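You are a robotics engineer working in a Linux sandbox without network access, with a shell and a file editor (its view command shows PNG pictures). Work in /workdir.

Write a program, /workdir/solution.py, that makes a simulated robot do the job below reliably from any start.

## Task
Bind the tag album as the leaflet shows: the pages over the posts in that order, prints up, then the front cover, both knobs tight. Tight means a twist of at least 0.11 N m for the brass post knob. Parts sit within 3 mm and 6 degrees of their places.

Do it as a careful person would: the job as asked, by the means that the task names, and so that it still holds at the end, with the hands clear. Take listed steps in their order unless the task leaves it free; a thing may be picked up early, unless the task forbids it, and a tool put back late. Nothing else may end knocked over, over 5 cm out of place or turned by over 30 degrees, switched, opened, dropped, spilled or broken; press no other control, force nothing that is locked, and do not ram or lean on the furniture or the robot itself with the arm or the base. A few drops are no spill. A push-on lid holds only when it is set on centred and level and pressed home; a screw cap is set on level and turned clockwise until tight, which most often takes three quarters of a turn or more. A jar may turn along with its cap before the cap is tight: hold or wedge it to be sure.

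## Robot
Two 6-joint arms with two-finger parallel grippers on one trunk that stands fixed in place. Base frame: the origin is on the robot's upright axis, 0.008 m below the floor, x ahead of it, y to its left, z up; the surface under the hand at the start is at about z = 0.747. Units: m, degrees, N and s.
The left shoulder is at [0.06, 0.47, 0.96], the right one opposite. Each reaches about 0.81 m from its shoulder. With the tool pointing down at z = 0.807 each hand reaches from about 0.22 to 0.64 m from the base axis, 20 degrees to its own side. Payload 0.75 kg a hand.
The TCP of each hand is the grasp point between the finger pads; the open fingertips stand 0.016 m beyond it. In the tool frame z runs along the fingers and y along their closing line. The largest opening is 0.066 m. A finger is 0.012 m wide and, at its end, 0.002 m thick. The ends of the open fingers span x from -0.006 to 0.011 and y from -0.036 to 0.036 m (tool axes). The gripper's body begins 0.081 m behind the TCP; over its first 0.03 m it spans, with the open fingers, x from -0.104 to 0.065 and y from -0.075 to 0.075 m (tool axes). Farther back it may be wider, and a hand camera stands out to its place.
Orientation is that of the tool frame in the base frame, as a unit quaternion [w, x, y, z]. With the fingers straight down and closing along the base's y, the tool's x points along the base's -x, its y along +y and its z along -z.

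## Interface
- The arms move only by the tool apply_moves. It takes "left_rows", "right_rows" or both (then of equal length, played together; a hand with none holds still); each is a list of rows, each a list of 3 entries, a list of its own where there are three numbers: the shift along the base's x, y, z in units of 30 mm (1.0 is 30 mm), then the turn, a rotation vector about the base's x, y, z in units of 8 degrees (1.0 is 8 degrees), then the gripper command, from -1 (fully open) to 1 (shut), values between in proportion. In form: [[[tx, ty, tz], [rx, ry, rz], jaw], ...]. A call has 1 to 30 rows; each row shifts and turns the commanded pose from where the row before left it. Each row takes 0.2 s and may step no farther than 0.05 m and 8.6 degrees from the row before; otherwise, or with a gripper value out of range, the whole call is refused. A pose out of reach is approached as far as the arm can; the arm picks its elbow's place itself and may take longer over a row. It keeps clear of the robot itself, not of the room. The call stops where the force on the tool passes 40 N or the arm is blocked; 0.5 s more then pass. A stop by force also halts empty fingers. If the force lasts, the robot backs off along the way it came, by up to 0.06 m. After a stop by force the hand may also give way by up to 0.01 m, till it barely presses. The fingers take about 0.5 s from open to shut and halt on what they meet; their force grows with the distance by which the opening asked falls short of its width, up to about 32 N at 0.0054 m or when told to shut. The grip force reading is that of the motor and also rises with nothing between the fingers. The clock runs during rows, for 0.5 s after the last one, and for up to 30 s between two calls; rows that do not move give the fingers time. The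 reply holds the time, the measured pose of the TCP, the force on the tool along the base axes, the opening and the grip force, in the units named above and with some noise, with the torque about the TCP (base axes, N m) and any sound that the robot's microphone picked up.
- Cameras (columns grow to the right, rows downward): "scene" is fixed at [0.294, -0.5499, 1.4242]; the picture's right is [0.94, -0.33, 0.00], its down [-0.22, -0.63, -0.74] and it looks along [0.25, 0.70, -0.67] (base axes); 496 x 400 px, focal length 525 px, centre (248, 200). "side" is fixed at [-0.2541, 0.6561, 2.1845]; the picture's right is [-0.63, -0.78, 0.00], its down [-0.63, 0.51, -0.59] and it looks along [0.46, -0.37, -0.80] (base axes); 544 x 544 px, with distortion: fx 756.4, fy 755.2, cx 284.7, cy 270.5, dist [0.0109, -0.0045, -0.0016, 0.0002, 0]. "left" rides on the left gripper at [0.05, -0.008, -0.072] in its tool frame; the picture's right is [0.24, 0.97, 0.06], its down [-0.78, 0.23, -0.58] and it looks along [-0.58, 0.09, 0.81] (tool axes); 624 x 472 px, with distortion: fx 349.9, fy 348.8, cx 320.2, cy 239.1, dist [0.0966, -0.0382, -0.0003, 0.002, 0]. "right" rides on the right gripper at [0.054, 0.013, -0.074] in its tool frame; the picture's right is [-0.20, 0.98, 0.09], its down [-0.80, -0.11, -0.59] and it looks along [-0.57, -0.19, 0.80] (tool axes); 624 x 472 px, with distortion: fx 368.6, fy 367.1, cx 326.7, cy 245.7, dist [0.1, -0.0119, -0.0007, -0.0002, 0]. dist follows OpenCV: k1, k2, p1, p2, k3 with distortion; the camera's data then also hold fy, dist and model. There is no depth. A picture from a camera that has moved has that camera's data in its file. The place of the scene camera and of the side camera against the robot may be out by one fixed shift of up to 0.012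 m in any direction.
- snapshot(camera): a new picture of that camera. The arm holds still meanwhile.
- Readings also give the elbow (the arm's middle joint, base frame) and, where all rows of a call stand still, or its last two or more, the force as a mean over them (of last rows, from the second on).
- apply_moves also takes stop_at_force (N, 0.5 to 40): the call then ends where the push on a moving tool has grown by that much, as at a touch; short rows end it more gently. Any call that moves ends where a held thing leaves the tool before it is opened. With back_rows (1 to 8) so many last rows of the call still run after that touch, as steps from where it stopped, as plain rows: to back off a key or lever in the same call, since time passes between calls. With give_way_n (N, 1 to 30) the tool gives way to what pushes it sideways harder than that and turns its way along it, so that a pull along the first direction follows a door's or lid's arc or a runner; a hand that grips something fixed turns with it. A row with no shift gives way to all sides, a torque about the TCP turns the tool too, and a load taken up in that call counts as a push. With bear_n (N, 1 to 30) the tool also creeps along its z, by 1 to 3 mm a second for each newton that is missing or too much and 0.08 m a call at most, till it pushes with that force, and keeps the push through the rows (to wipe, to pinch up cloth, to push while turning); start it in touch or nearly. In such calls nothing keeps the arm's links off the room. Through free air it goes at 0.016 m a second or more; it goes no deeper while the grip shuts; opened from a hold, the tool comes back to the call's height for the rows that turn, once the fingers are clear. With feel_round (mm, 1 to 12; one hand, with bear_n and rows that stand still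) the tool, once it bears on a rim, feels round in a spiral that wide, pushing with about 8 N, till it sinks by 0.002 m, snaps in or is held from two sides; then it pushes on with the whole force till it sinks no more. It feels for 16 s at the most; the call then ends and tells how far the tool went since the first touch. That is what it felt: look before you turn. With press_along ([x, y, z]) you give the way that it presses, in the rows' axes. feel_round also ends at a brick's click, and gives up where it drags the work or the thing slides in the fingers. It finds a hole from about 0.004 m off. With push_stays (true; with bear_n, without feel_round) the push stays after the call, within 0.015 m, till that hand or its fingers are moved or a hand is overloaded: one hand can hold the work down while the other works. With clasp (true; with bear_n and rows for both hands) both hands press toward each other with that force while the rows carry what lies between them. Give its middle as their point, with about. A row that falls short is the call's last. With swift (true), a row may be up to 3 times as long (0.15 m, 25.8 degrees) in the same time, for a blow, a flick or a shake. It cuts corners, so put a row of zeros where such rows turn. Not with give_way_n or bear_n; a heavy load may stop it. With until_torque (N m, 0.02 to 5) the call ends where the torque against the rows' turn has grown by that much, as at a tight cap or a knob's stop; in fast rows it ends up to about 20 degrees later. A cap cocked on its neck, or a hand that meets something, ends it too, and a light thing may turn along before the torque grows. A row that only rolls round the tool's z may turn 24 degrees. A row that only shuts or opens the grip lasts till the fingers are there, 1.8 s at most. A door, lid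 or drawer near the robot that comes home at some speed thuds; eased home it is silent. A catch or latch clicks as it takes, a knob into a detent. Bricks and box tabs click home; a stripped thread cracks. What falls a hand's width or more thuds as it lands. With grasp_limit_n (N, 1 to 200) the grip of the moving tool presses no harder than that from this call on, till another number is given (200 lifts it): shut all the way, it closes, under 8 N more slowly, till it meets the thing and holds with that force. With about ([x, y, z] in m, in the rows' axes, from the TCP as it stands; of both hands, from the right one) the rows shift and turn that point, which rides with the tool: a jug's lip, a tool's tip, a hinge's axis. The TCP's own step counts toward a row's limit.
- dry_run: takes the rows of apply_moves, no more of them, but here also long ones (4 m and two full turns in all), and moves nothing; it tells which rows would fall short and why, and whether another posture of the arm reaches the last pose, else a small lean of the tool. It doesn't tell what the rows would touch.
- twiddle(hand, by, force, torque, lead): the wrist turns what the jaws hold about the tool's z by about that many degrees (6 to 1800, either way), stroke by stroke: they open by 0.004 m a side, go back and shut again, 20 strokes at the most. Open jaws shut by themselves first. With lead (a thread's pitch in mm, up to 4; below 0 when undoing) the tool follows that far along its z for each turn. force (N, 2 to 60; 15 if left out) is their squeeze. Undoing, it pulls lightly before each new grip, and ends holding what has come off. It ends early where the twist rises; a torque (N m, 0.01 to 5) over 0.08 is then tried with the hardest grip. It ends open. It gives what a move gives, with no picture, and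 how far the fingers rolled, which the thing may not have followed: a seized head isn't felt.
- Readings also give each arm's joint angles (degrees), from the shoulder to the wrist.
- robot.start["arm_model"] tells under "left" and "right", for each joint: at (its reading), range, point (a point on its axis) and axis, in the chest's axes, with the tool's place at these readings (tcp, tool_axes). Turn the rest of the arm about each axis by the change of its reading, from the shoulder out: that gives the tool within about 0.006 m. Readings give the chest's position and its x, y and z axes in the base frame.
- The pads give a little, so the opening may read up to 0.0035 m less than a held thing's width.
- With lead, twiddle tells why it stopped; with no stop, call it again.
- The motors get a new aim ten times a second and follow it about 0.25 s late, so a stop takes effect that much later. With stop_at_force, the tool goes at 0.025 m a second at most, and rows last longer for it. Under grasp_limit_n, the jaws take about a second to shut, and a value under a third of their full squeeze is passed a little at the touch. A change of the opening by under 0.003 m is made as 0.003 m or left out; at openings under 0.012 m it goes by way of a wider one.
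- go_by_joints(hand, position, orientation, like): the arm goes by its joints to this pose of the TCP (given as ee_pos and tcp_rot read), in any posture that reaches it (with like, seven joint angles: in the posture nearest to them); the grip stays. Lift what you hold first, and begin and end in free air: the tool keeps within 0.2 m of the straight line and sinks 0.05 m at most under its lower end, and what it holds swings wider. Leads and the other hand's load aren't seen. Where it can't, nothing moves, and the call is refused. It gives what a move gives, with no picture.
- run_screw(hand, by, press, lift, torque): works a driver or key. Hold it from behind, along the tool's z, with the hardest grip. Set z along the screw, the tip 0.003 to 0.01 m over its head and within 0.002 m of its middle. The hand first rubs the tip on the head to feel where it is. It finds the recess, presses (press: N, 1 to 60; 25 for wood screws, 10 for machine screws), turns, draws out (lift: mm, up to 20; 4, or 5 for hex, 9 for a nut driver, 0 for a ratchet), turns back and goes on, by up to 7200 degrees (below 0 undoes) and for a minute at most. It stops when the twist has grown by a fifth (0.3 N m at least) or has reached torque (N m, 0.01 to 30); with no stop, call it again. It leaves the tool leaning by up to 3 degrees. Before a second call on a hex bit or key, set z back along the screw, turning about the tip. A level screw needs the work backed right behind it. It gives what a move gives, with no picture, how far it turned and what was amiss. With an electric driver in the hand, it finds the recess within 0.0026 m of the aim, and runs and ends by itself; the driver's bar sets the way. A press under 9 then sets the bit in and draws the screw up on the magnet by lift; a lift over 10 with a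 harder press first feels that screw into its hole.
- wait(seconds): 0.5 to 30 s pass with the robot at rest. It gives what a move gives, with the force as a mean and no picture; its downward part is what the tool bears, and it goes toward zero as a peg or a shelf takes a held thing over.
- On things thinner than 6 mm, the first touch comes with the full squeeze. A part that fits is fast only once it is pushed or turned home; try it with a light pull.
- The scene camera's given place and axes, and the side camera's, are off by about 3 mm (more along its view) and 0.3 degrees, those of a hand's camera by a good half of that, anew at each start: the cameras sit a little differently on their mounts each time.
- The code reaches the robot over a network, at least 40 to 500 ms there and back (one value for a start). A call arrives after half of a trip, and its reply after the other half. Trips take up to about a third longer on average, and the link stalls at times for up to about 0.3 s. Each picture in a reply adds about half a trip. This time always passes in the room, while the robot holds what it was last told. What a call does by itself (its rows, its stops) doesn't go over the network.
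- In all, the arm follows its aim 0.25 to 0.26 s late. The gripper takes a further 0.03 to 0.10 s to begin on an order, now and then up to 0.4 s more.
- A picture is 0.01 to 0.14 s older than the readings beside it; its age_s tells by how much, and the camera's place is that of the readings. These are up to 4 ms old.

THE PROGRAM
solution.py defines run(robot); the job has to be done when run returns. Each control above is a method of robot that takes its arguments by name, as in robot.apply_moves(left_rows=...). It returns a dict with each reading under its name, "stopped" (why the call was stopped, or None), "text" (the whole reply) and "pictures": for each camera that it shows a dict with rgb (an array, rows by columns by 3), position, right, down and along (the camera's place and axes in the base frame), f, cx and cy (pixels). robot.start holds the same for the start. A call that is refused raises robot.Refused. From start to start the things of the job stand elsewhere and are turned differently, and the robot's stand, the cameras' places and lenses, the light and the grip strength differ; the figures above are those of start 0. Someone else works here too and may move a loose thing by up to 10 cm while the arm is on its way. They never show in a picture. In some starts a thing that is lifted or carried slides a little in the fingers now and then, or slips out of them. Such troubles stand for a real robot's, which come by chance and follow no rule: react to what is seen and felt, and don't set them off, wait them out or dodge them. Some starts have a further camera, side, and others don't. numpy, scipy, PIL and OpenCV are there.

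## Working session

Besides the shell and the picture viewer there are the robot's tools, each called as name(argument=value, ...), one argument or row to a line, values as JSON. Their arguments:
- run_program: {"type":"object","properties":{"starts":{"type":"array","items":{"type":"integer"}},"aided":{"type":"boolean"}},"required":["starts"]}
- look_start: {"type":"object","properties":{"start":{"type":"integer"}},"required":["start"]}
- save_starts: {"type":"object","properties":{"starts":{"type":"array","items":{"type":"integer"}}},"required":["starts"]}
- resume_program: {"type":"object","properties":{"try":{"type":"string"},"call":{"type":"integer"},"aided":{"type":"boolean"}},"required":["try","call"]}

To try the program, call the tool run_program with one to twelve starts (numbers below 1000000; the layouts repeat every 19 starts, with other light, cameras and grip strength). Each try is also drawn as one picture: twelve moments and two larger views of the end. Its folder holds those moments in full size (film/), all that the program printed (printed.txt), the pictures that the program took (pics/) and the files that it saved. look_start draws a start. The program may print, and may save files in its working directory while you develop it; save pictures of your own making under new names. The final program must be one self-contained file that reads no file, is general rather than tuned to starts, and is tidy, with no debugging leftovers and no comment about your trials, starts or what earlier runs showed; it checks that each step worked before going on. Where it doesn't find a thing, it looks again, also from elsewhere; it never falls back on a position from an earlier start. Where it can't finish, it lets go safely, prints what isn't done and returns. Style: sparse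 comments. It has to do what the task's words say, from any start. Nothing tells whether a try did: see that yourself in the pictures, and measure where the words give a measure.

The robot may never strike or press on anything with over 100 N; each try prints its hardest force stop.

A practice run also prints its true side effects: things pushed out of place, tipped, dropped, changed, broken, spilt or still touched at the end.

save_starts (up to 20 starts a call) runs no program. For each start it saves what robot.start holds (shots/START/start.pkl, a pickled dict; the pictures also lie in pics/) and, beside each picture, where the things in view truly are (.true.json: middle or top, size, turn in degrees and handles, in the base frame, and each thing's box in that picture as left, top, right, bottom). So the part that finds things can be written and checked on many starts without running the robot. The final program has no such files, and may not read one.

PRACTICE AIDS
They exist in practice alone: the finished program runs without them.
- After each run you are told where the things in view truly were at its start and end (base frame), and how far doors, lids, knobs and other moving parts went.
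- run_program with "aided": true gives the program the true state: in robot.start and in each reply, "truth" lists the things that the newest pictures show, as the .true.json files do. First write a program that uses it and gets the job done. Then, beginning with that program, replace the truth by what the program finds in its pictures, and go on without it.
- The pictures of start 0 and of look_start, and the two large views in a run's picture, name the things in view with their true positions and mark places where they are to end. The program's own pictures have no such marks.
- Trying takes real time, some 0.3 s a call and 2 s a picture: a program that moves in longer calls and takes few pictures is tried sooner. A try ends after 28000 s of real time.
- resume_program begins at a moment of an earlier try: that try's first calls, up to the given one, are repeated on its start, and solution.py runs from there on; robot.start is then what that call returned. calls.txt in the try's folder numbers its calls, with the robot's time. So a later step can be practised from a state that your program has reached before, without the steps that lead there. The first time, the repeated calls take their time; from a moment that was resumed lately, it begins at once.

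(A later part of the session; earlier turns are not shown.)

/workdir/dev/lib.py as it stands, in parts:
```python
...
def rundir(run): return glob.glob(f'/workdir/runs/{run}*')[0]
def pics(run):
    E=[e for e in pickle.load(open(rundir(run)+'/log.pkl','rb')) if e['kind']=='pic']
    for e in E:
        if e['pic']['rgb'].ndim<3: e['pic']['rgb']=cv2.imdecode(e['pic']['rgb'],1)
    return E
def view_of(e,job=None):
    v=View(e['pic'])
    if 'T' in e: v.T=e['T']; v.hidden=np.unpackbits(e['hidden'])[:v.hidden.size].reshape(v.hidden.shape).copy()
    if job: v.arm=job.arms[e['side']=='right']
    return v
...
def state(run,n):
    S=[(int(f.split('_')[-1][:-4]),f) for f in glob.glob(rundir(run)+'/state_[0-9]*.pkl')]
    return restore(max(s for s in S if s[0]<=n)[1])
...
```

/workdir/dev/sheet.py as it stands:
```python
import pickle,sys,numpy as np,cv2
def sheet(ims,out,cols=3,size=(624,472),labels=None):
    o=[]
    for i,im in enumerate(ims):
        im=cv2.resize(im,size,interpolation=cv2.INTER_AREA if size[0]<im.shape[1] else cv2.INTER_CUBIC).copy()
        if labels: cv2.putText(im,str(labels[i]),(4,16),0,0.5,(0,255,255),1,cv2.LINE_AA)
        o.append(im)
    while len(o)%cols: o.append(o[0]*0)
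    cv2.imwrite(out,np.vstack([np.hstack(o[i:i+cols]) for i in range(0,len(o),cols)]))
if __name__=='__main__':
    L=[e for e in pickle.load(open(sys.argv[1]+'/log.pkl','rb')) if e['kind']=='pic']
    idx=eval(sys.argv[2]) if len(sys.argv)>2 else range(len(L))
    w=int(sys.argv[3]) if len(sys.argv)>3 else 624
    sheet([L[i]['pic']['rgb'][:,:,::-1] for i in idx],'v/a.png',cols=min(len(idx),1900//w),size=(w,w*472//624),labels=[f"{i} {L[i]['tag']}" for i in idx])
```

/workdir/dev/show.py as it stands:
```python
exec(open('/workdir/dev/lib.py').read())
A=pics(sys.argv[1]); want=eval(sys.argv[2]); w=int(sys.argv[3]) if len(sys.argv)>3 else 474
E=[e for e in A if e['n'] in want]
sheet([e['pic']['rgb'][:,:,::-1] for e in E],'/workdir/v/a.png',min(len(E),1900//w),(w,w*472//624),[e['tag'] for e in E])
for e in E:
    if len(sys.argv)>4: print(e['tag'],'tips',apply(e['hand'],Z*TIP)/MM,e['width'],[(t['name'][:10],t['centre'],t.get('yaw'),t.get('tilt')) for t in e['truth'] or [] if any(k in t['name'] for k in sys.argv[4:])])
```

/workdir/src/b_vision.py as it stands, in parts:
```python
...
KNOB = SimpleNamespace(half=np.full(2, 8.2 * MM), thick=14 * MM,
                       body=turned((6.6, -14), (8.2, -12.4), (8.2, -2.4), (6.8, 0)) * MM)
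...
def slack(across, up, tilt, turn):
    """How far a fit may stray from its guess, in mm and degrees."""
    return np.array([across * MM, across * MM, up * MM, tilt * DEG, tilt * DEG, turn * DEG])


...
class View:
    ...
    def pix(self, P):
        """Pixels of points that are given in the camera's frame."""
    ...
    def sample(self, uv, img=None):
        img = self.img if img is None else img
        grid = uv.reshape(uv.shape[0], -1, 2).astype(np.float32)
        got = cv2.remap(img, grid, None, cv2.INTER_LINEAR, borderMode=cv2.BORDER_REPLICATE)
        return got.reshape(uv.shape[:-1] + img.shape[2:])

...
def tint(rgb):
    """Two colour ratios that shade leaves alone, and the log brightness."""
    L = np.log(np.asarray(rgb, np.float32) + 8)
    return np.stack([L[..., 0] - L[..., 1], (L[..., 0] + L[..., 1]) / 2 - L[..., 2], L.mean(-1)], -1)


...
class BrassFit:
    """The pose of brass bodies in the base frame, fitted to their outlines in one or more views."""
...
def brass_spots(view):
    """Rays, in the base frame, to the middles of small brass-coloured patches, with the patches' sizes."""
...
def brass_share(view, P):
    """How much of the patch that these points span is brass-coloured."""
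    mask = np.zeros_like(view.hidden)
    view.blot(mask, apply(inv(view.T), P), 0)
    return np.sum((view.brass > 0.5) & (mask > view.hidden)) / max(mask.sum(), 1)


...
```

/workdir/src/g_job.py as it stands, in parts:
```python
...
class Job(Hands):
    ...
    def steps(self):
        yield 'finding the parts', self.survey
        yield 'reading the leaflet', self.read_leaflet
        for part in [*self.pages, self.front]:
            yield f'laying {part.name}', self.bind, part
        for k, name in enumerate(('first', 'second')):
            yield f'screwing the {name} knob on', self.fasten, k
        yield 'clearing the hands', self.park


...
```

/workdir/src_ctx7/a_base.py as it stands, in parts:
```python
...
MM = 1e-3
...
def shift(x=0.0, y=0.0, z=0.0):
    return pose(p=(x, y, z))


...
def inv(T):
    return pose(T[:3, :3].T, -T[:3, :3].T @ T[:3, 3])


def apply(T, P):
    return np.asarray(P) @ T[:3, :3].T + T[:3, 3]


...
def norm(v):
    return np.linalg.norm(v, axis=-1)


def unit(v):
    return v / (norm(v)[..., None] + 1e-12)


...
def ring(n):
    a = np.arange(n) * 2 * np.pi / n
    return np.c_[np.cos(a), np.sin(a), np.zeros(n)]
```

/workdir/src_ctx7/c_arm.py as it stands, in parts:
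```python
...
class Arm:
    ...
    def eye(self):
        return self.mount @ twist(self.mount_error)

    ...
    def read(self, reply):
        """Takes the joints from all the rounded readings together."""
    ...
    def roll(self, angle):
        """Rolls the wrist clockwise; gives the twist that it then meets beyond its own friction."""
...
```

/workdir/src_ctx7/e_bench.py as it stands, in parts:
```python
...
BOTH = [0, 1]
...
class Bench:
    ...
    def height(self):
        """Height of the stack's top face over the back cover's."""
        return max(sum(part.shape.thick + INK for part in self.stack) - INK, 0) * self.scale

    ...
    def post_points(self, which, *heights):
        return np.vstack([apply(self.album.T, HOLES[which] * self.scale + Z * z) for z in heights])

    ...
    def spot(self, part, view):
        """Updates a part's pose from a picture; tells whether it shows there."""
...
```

```bash
cd /workdir; tail -32 runs/037_start1011/trace.txt | cut -c1-170; python3 dev/show.py 037_start1011 "range(343,400)" 474
```

```text
   318 swing miss 2.0 z 739.3 True
   322 in_hand True 0.0538 [-0.35 -0.02 10.72] up [0.   0.38] [289.37   0.17 758.25] yaw -0.3 tilt 0.3 []
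   324 swing miss 5.7 z 739.4 True
   329 spot right the back cover [291.09  -1.72 745.17] yaw 0.4 tilt 0.0 []
   331 spot right a knob [ 588.59 -331.02  757.85] yaw 0.0 tilt 0.0 []
   333 spot right a knob [ 587.13 -329.56  760.73] yaw 0.0 tilt 0.0 []
   335 spot right a knob [ 587.48 -329.98  760.79] yaw 0.0 tilt 0.0 []
   337 aim calls 0 [-0.06 -0.46  0.2 ]
   338 spot right a knob [ 586.96 -329.79  760.72] yaw 0.0 tilt 0.0 []
   339 swing miss -1.7 z 748.9 True
   341 in_hand True 0.0155 [1.03 0.08 3.98] up [0.42 0.  ] [ 586.92 -329.24  761.11] yaw -0.1 tilt 0.2 []
   345 in_hand True 0.0155 [0.91 0.1  3.97] up [ 0.42 -0.  ] [269.34  18.62 816.18] yaw -142.6 tilt 0.3 []
   345 posts calls 3 [290.94  -0.82 745.17] yaw 0.3 tilt 0.0 (array([8]), 0.27, -0.0) []
   346 aim calls 0 [-0.01  0.06  0.05]
   347 swing miss 1.0 z 793.3
   350 aim calls 3 [0.29 0.39 0.  ]
   351 swing miss 6.1 z 788.4 True
   353 in_hand True 0.0155 [0.87 0.28 3.97] up [ 0.42 -0.  ] [274.97  25.59 802.33] yaw -142.6 tilt 0.1 []
353 depth -0.5
   354 swing miss -2.7 z 799.6
   356 in_hand True 0.0155 [0.66 0.21 4.42] up [ 0.42 -0.  ] [264.57  20.68 813.24] yaw -142.6 tilt 0.2 []
   356 posts calls 2 [290.95  -0.29 745.17] yaw 0.3 tilt 0.0 (array([22]), 0.71, 0.1) []
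   357 aim calls 0 [-0.4   0.02  0.05]
   358 swing miss 3.7 z 795.9
   359 aim calls 1 [-0.07  0.17  0.06]
   360 swing miss 3.0 z 785.2 True
   362 in_hand True 0.0155 [0.57 0.24 4.41] up [ 0.41 -0.  ] [273.38  29.85 799.05] yaw -142.7 tilt 0.3 []
362 depth 2.8
   363 swing miss -3.8 z 795.7
   365 in_hand True 0.0155 [0.57 0.24 4.41] up [ 0.41 -0.  ] [265.57  21.35 812.62] yaw -142.8 tilt 0.1 []
   367 in_hand True 0.0155 [0.55 0.21 4.4 ] up [ 0.41 -0.  ] [259.2   27.22 812.84] yaw -142.8 tilt 0.2 []
367 TROUBLE the posts are not where they were ['set_on', 'offer', 'see_posts']
```

View /workdir/v/a.png

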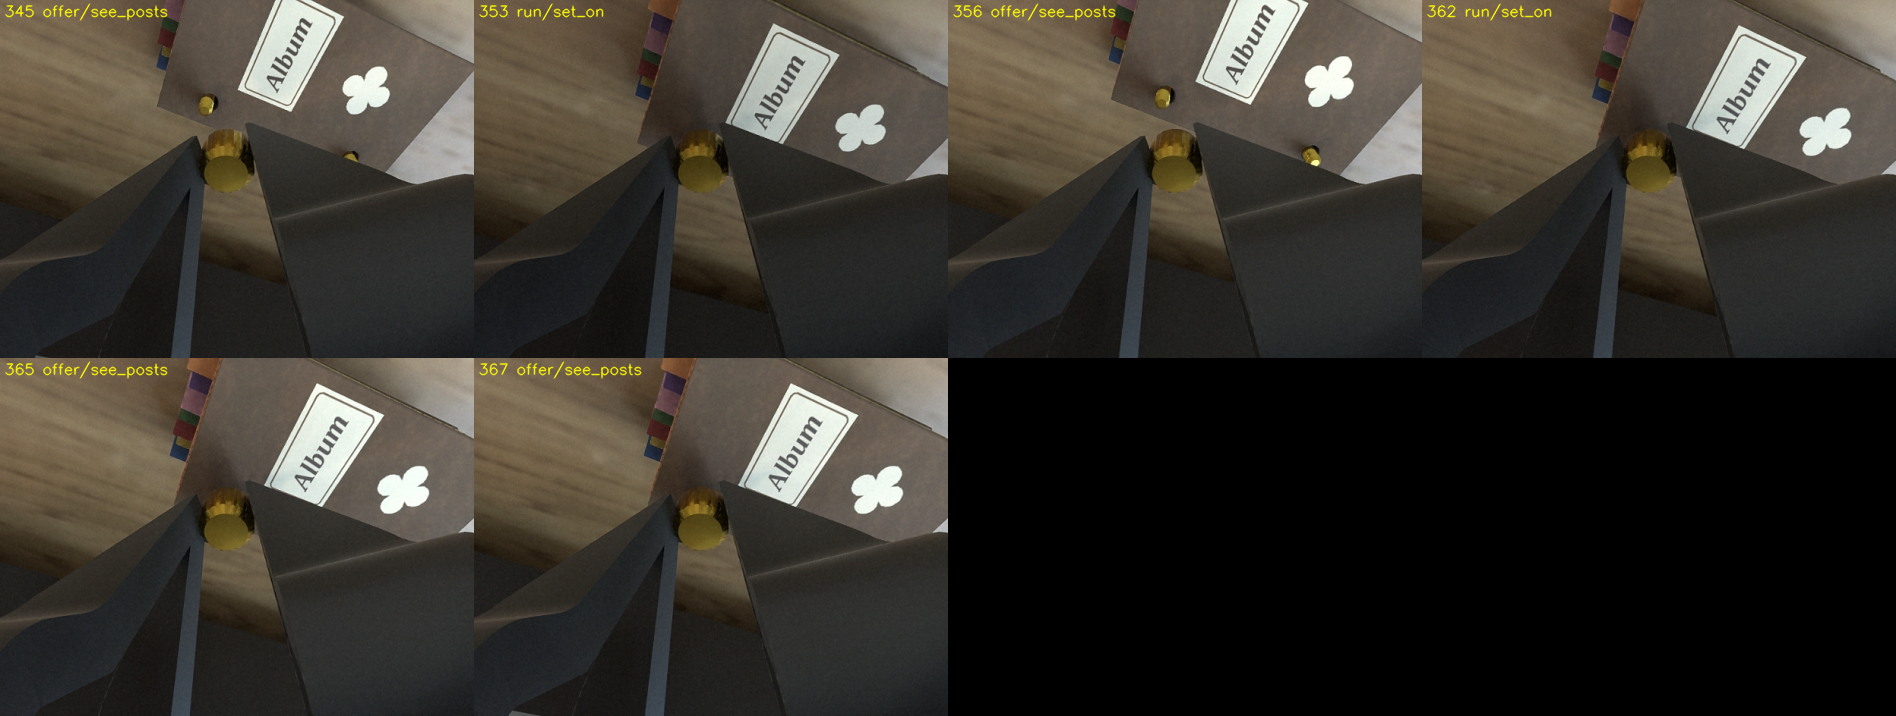

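```bash
cd /workdir; cat > dev/t66.py <<'X'
exec(open('/workdir/dev/lib.py').read())
R=[]
for run in ['034_start13','034_start15','035_start1004','035_start1005','035_start1006','035_start1007','036_start1008','036_start1009','036_start1011','036_start1012']:
    for e in pics(run):
        if 'see_album' not in e['tag']: continue
        job=state(run,e['n']); s=job.scale
        if len(job.stack)<8: continue
        v=view_of(e,job); job.album.T=e['album']
        if not job.spot(job.album,v): continue
        for k in BOTH:
            top=job.post_points([k],job.height()+16*MM)
            a=brass_share(v,top+KNOB.body*s)
            mid=top[0]-Z*7*MM; ray=unit(mid-v.T[:3,3]); u=unit(np.cross(ray,X)); B=np.array([u,np.cross(ray,u),ray])
            q=[brass_share(v,mid+np.roll(ring(24),-3*i,0)[:13]@B*8*MM*s) for i in range(8)]
            f=BrassFit([v],[KNOB.body*s],shift(*top[0]),slack(2,2,0.1,0.1))
            c=np.maximum(v.pix(apply(inv(v.T),mid)).astype(int),45)
            im=cv2.copyMakeBorder(v.rgb[:,:,::-1],0,100,0,100,0)[c[1]-45:c[1]+45,c[0]-45:c[0]+45]
            R.append((min(q),a,f.hits[0],im,run[9:],e['n']))
R.sort(key=lambda r:r[0])
sheet([cv2.resize(r[3],(135,135)) for r in R],'/workdir/v/a.png',14,(135,135),['%.2f %.2f %d'%r[:3] for r in R])
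X
python3 dev/t66.py
```

```text
(no output)
```

View /workdir/v/a.png

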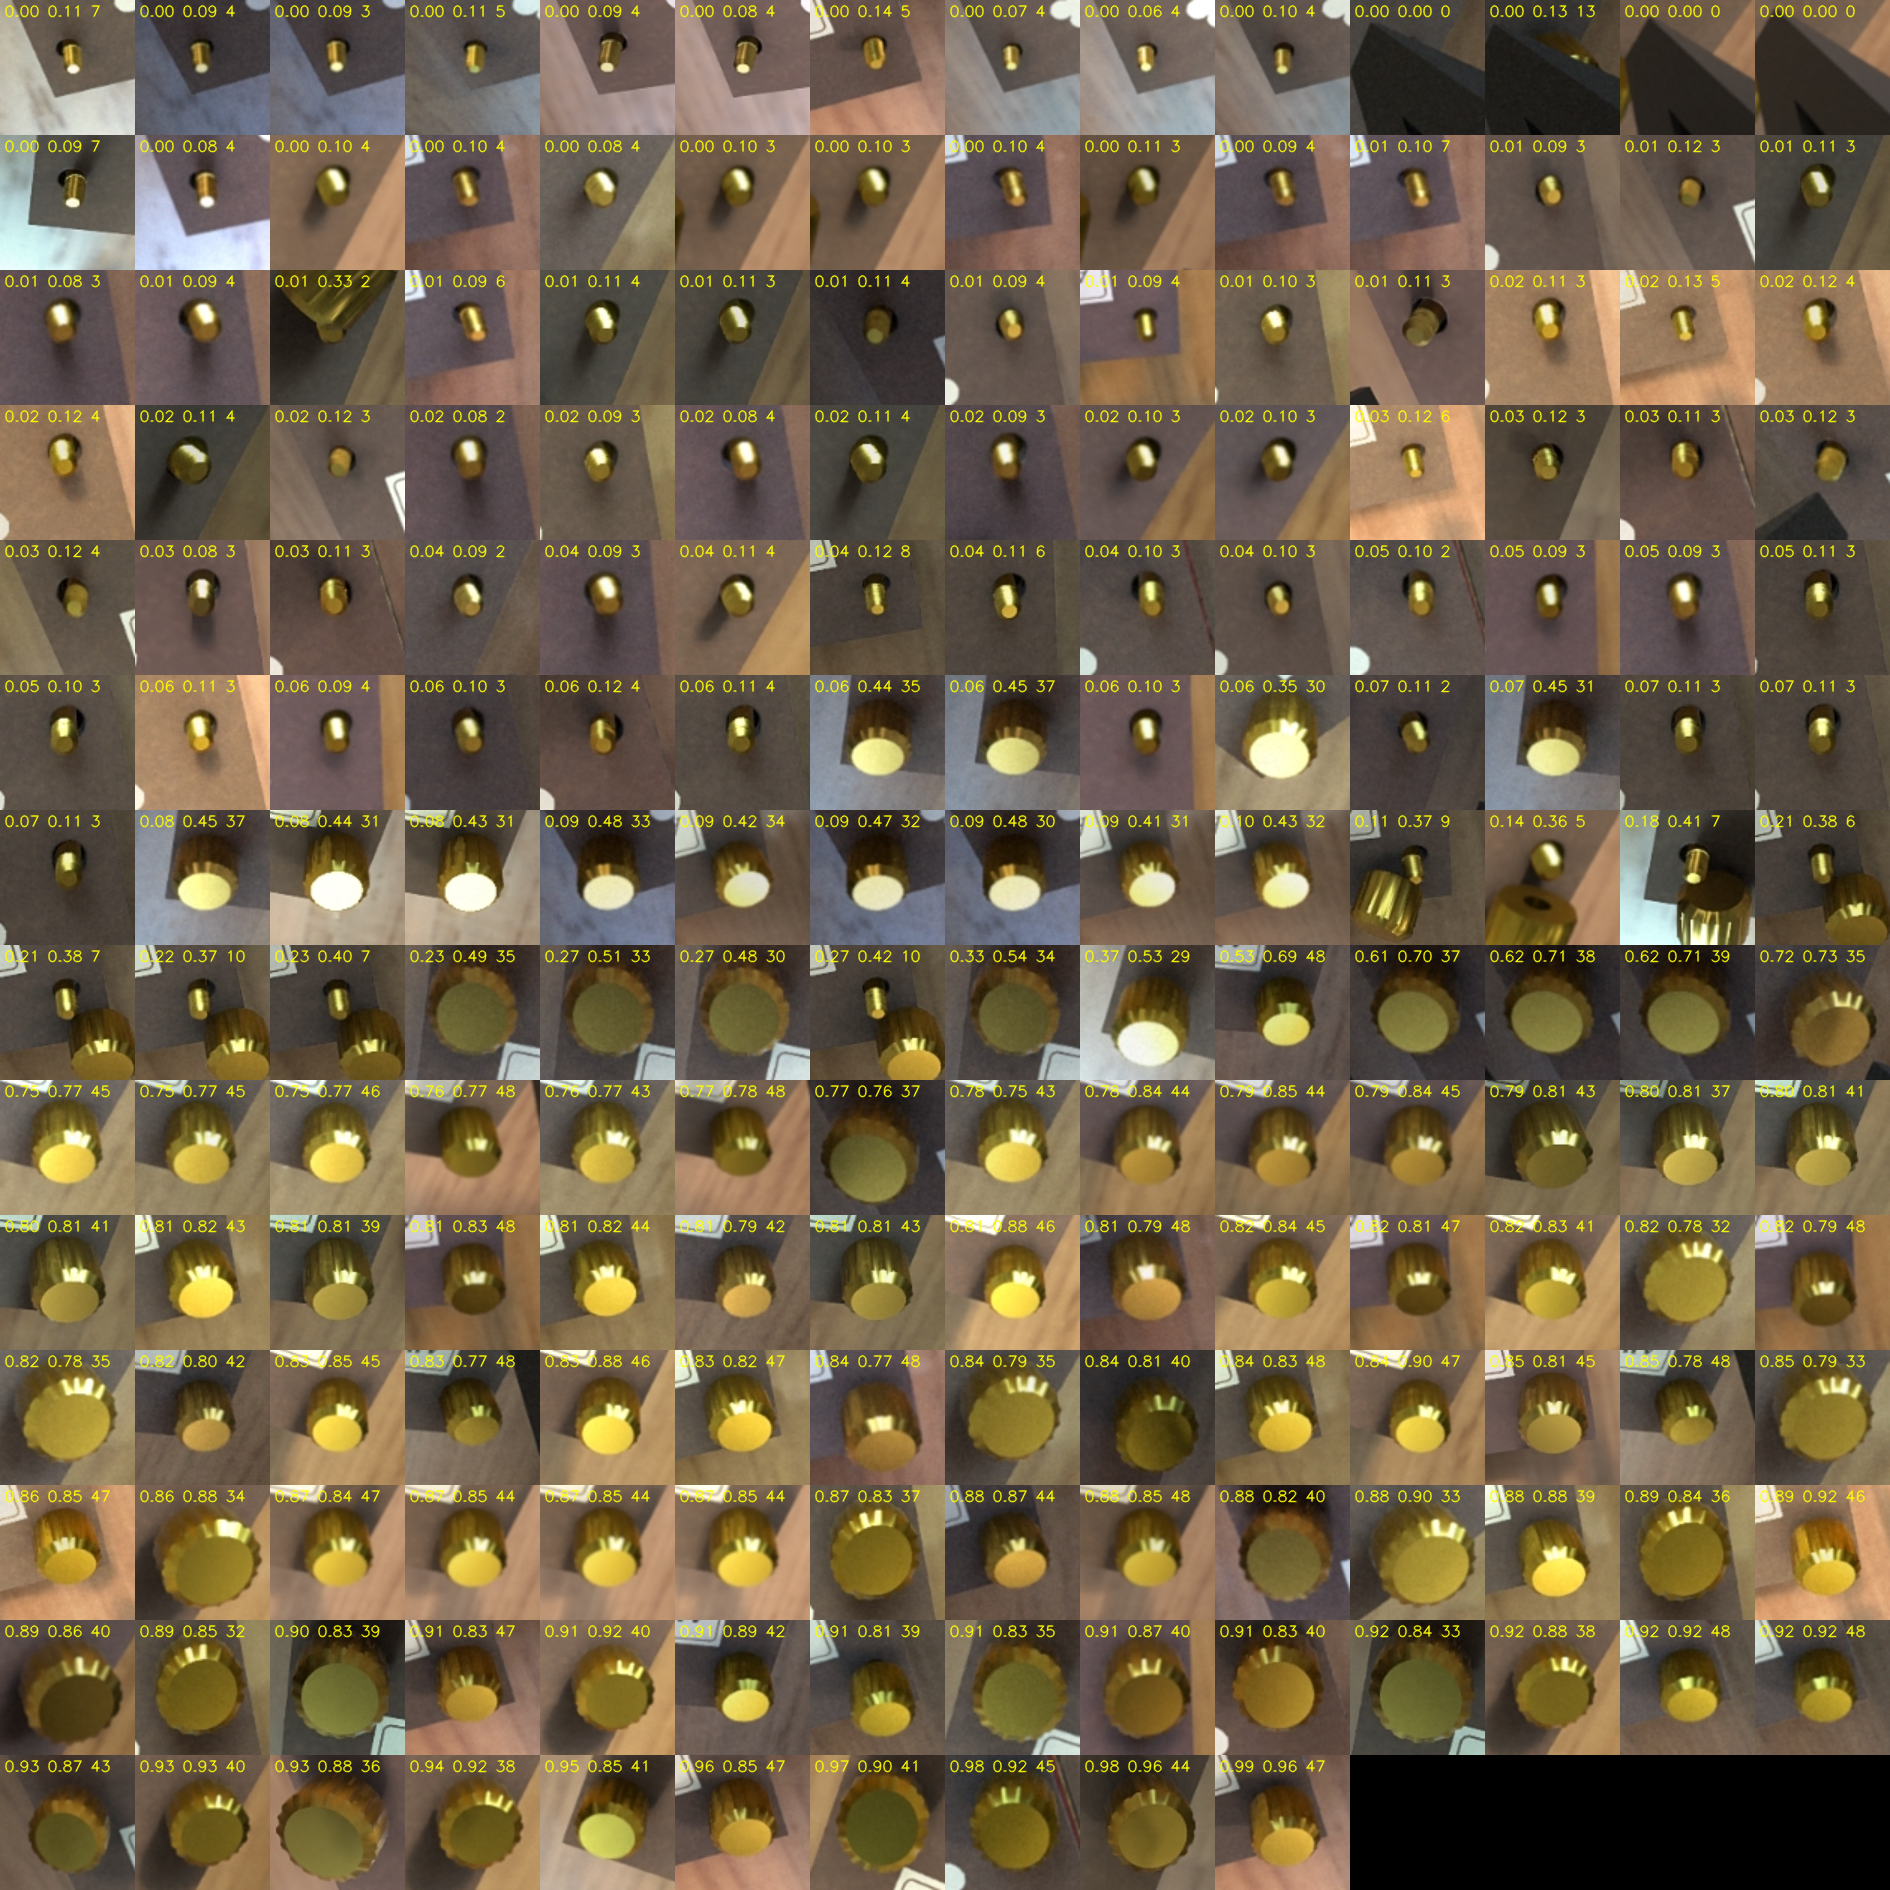

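```bash
cd /workdir; for r in runs/02[4-9]* runs/03[0-6]*; do [ -f $r/trace.txt ] && echo $r $(grep -E '^== (10|11) |!!' $r/trace.txt | cut -c1-46 | sed 's/screwing the//; s/knob on//' | tr '\n' ';'); done; grep -h '!!' runs/036_start1008/trace.txt | cut -c1-200; awk '$1>=368 && $1<=400' runs/036_start1008/trace.txt | cut -c1-150
```

```text
runs/024_start1 == 10 setting the first call 278 clock;334 !! stopped in row 7 (right hand): the forc;338 !! stopped in row 7 (right hand): the forc;342 !! stopped in row 6 (right hand): the forc;346 !! stopped in row 6 (right hand): the forc;351 !! stopped in row 5 (right hand): the forc;356 !! stopped in row 5 (right hand): the forc;360 !! stopped in row 7 (right hand): the forc;364 !! stopped in row 7 (right hand): the forc;
runs/024_start2 354 !! stopped in row 20 (left hand): the held;== 10 setting the first call 390 clock;== 11 tightening the first knob call 442 clock;
runs/025_start1 == 10 first call 278 cloc;== 11 second call 480 clo;
runs/026_start3
runs/026_start6 == 10 first call 315 cloc;== 11 second call 506 clo;
runs/026_start7 == 10 first call 370 cloc;== 11 second call 621 clo;
runs/026_start8 == 10 first call 348 cloc;== 11 second call 554 clo;
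runs/027_start11
runs/027_start3 214 !! stopped in row 3 (right hand): the held;== 10 first call 458 cloc;== 11 second call 663 clo;
runs/027_start7
runs/027_start9
runs/028_start11 68 !! stopped in row 12 (left hand): the held ;== 10 first call 370 cloc;== 11 second call 610 clo;
runs/028_start12 == 10 first call 327 cloc;891 !! stopped in row 1 (right hand): the held;
runs/028_start7
runs/028_start9 == 10 first call 312 cloc;== 11 second call 637 clo;852 !! stopped in row 1 (right hand): the held;893 !! stopped in row 2 (right hand): the held;
runs/029_start9 == 10 first call 312 cloc;939 !! stopped in row 2 (left hand): the held ;1116 !! stopped in row 2 (left hand): the held;
runs/030_start9 == 10 first call 312 cloc;== 11 second call 500 clo;640 !! stopped in row 12 (right hand): the for;
runs/031_start9 == 10 first call 312 cloc;
runs/032_start9 == 10 first call 312 cloc;
runs/033_start9 == 10 first call 312 cloc;== 11 second call 558 clo;848 !! stopped in row 1 (left hand): the held ;
runs/034_start13 == 10 first call 301 cloc;== 11 second call 550 clo;
runs/034_start15 == 10 first call 306 cloc;== 11 second call 572 clo;
runs/035_start1004 131 !! stopped in row 9 (left hand): the held ;== 10 first call 337 cloc;== 11 second call 587 clo;
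runs/035_start1005 209 !! stopped in row 5 (left hand): the held ;259 !! stopped in row 5 (right hand): the held;388 !! stopped in row 12 (left hand): the held;== 10 first call 417 cloc;== 11 second call 655 clo;882 !! stopped in row 1 (right hand): the held;927 !! stopped in row 1 (right hand): the held;1122 !! stopped in row 1 (right hand): the hel;1189 !! stopped in row 1 (right hand): the hel;1250 !! stopped in row 1 (right hand): the hel;
runs/035_start1006 == 10 first call 305 cloc;== 11 second call 539 clo;
runs/035_start1007 == 10 first call 287 cloc;== 11 second call 522 clo;
runs/036_start1008 == 10 first call 354 cloc;391 !! stopped in row 9 (right hand): the held;== 11 second call 905 clo;
runs/036_start1009 == 10 first call 267 cloc;== 11 second call 530 clo;
runs/036_start1011 == 10 first call 310 cloc;
runs/036_start1012 == 10 first call 321 cloc;== 11 second call 697 clo;
391 !! stopped in row 9 (right hand): the held thing left the tool; the commanded pose is now the []
   370 in_hand True 0.0532 [-2.48  0.92 10.35] up [ 0.07 -1.07] [287.84   0.31 759.71] yaw 0.1 tilt 1.0 []
   372 swing miss 5.2 z 739.2 True
   377 spot right the back cover [289.99   0.77 744.21] yaw 0.2 tilt 0.0 []
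   379 spot right a knob [ 530.88 -365.09  754.47] yaw 0.0 tilt 0.0 []
   381 spot right a knob [ 528.81 -361.75  760.9 ] yaw 0.0 tilt 0.0 []
   383 spot right a knob [ 528.68 -361.89  760.81] yaw 0.0 tilt 0.0 []
   386 aim calls 1 [-0.49  0.36  0.48]
   387 spot right a knob [ 528.74 -362.02  760.83] yaw 0.0 tilt 0.0 []
   388 swing miss -0.5 z 750.3 True
   390 in_hand True 0.0156 [0.73 0.01 5.33] up [ 0.02 -0.  ] [ 528.44 -362.77  760.67] yaw -0.5 tilt 0.1 []
391 !! stopped in row 9 (right hand): the held thing left the tool; the commanded pose is now the []
391 TROUBLE the right arm was stopped: stopped in row 9 (right hand): the held thi ['go', 'follow', 'play']
   394 spot right the back cover [290.03   1.09 744.47] yaw 0.1 tilt 0.0 []
   396 spot right a knob [ 535.32 -370.78  751.98] yaw 0.0 tilt 0.0 []
   398 spot right a knob [ 531.03 -369.25  761.07] yaw 0.0 tilt 0.0 []
   400 spot right a knob [ 531.29 -369.58  761.11] yaw 0.0 tilt 0.0 []
```

```bash
cd /workdir; cat > dev/t67.py <<'X'
exec(open('/workdir/dev/lib.py').read())
R=[]
for run in ['034_start13','034_start15','035_start1004','035_start1005','035_start1006','035_start1007','036_start1008','036_start1009','036_start1011','036_start1012']:
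    tr=open(rundir(run)+'/trace.txt').read().split('\n')
    ns={int(l.split()[0]) for l in tr if ' spot ' in l and 'a knob' in l}
    extra={'036_start1009':range(577,700),'036_start1011':range(374,386),'036_start1012':[*range(433,446),*range(780,795),*range(925,1100)]}.get(run,())
    for e in pics(run):
        if e['n'] in ns or (e['n'] in extra and e['held'] is None):
            job=state(run,e['n'])
            R.append((run,e,job.scale,job.table))
pickle.dump(R,open('/workdir/dev/knobs.pkl','wb')); print(len(R))
X
python3 dev/t67.py
cat > dev/t68.py <<'X'
exec(open('/workdir/dev/lib.py').read())
R=[]
def patch(view, middle, r):
    grid = np.mgrid[-8:9, -8:9].transpose(1, 2, 0) / 8
    L = tint(view.sample(view.pix(apply(inv(view.T), middle + grid @ [X, Y] * r))))[..., 2]
    G = np.stack(np.gradient(L), -1)[norm(grid) <= 1]
    return L, G
for run,e,s,table in pickle.load(open('/workdir/dev/knobs.pkl','rb')):
    view=view_of(e); eye=view.T[:3,3]; body=(KNOB.body + Z * KNOB.thick / 2) * s; got=[]
    for ray, size in brass_spots(view):
        depths = (table + np.array([55, 7]) * MM - eye[2]) / min(ray[2], -0.01)
        depth = 17 * MM * s / size ** 0.5
        if ray[2] < -0.3 and 0.7 * depths[0] < depth < 1.5 * depths[1]:
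            fit = BrassFit([view], [body], shift(*eye + ray * np.clip(depth, *depths)), slack(20, 20, 0.1, 0.1))
            p=fit.T[:3,3]
            if fit.hits[0]>=12 and brass_share(view, apply(fit.T, body)) > 0.45 and all(norm(unit(p-eye)-unit(q-eye))>0.03 for q in got):
                got.append(p)
                L,G=patch(view,p+Z*7*MM*s,4.5*MM)
                L2,G2=patch(view,p,4.5*MM); w,V=np.linalg.eigh(G2.T@G2); a=np.r_[V[:,0],0]
                K=3; uv=view.pix(apply(inv(view.T),np.array([p,p+a*9*MM,p-a*9*MM])))
                r=int(14*MM*view.f[0]/apply(inv(view.T),p)[2]); c=uv[0].astype(int)
                im=cv2.resize(cv2.copyMakeBorder(view.rgb[:,:,::-1],r,r,r,r,0)[c[1]:c[1]+2*r,c[0]:c[0]+2*r],(135,135))
                for u in uv[1:]: cv2.circle(im,tuple(((u-c+r)*135/2/r).astype(int)),2,(0,0,255),-1)
                R.append((np.percentile(norm(G),80),fit.hits[0],w[0]/w[1],im))
R.sort(key=lambda r:r[0]); print(len(R))
sheet([r[3] for r in R],'/workdir/v/a.png',14,(135,135),['%.3f %d %.2f'%r[:3] for r in R])
X
python3 dev/t68.py
```

```text
186
242
```

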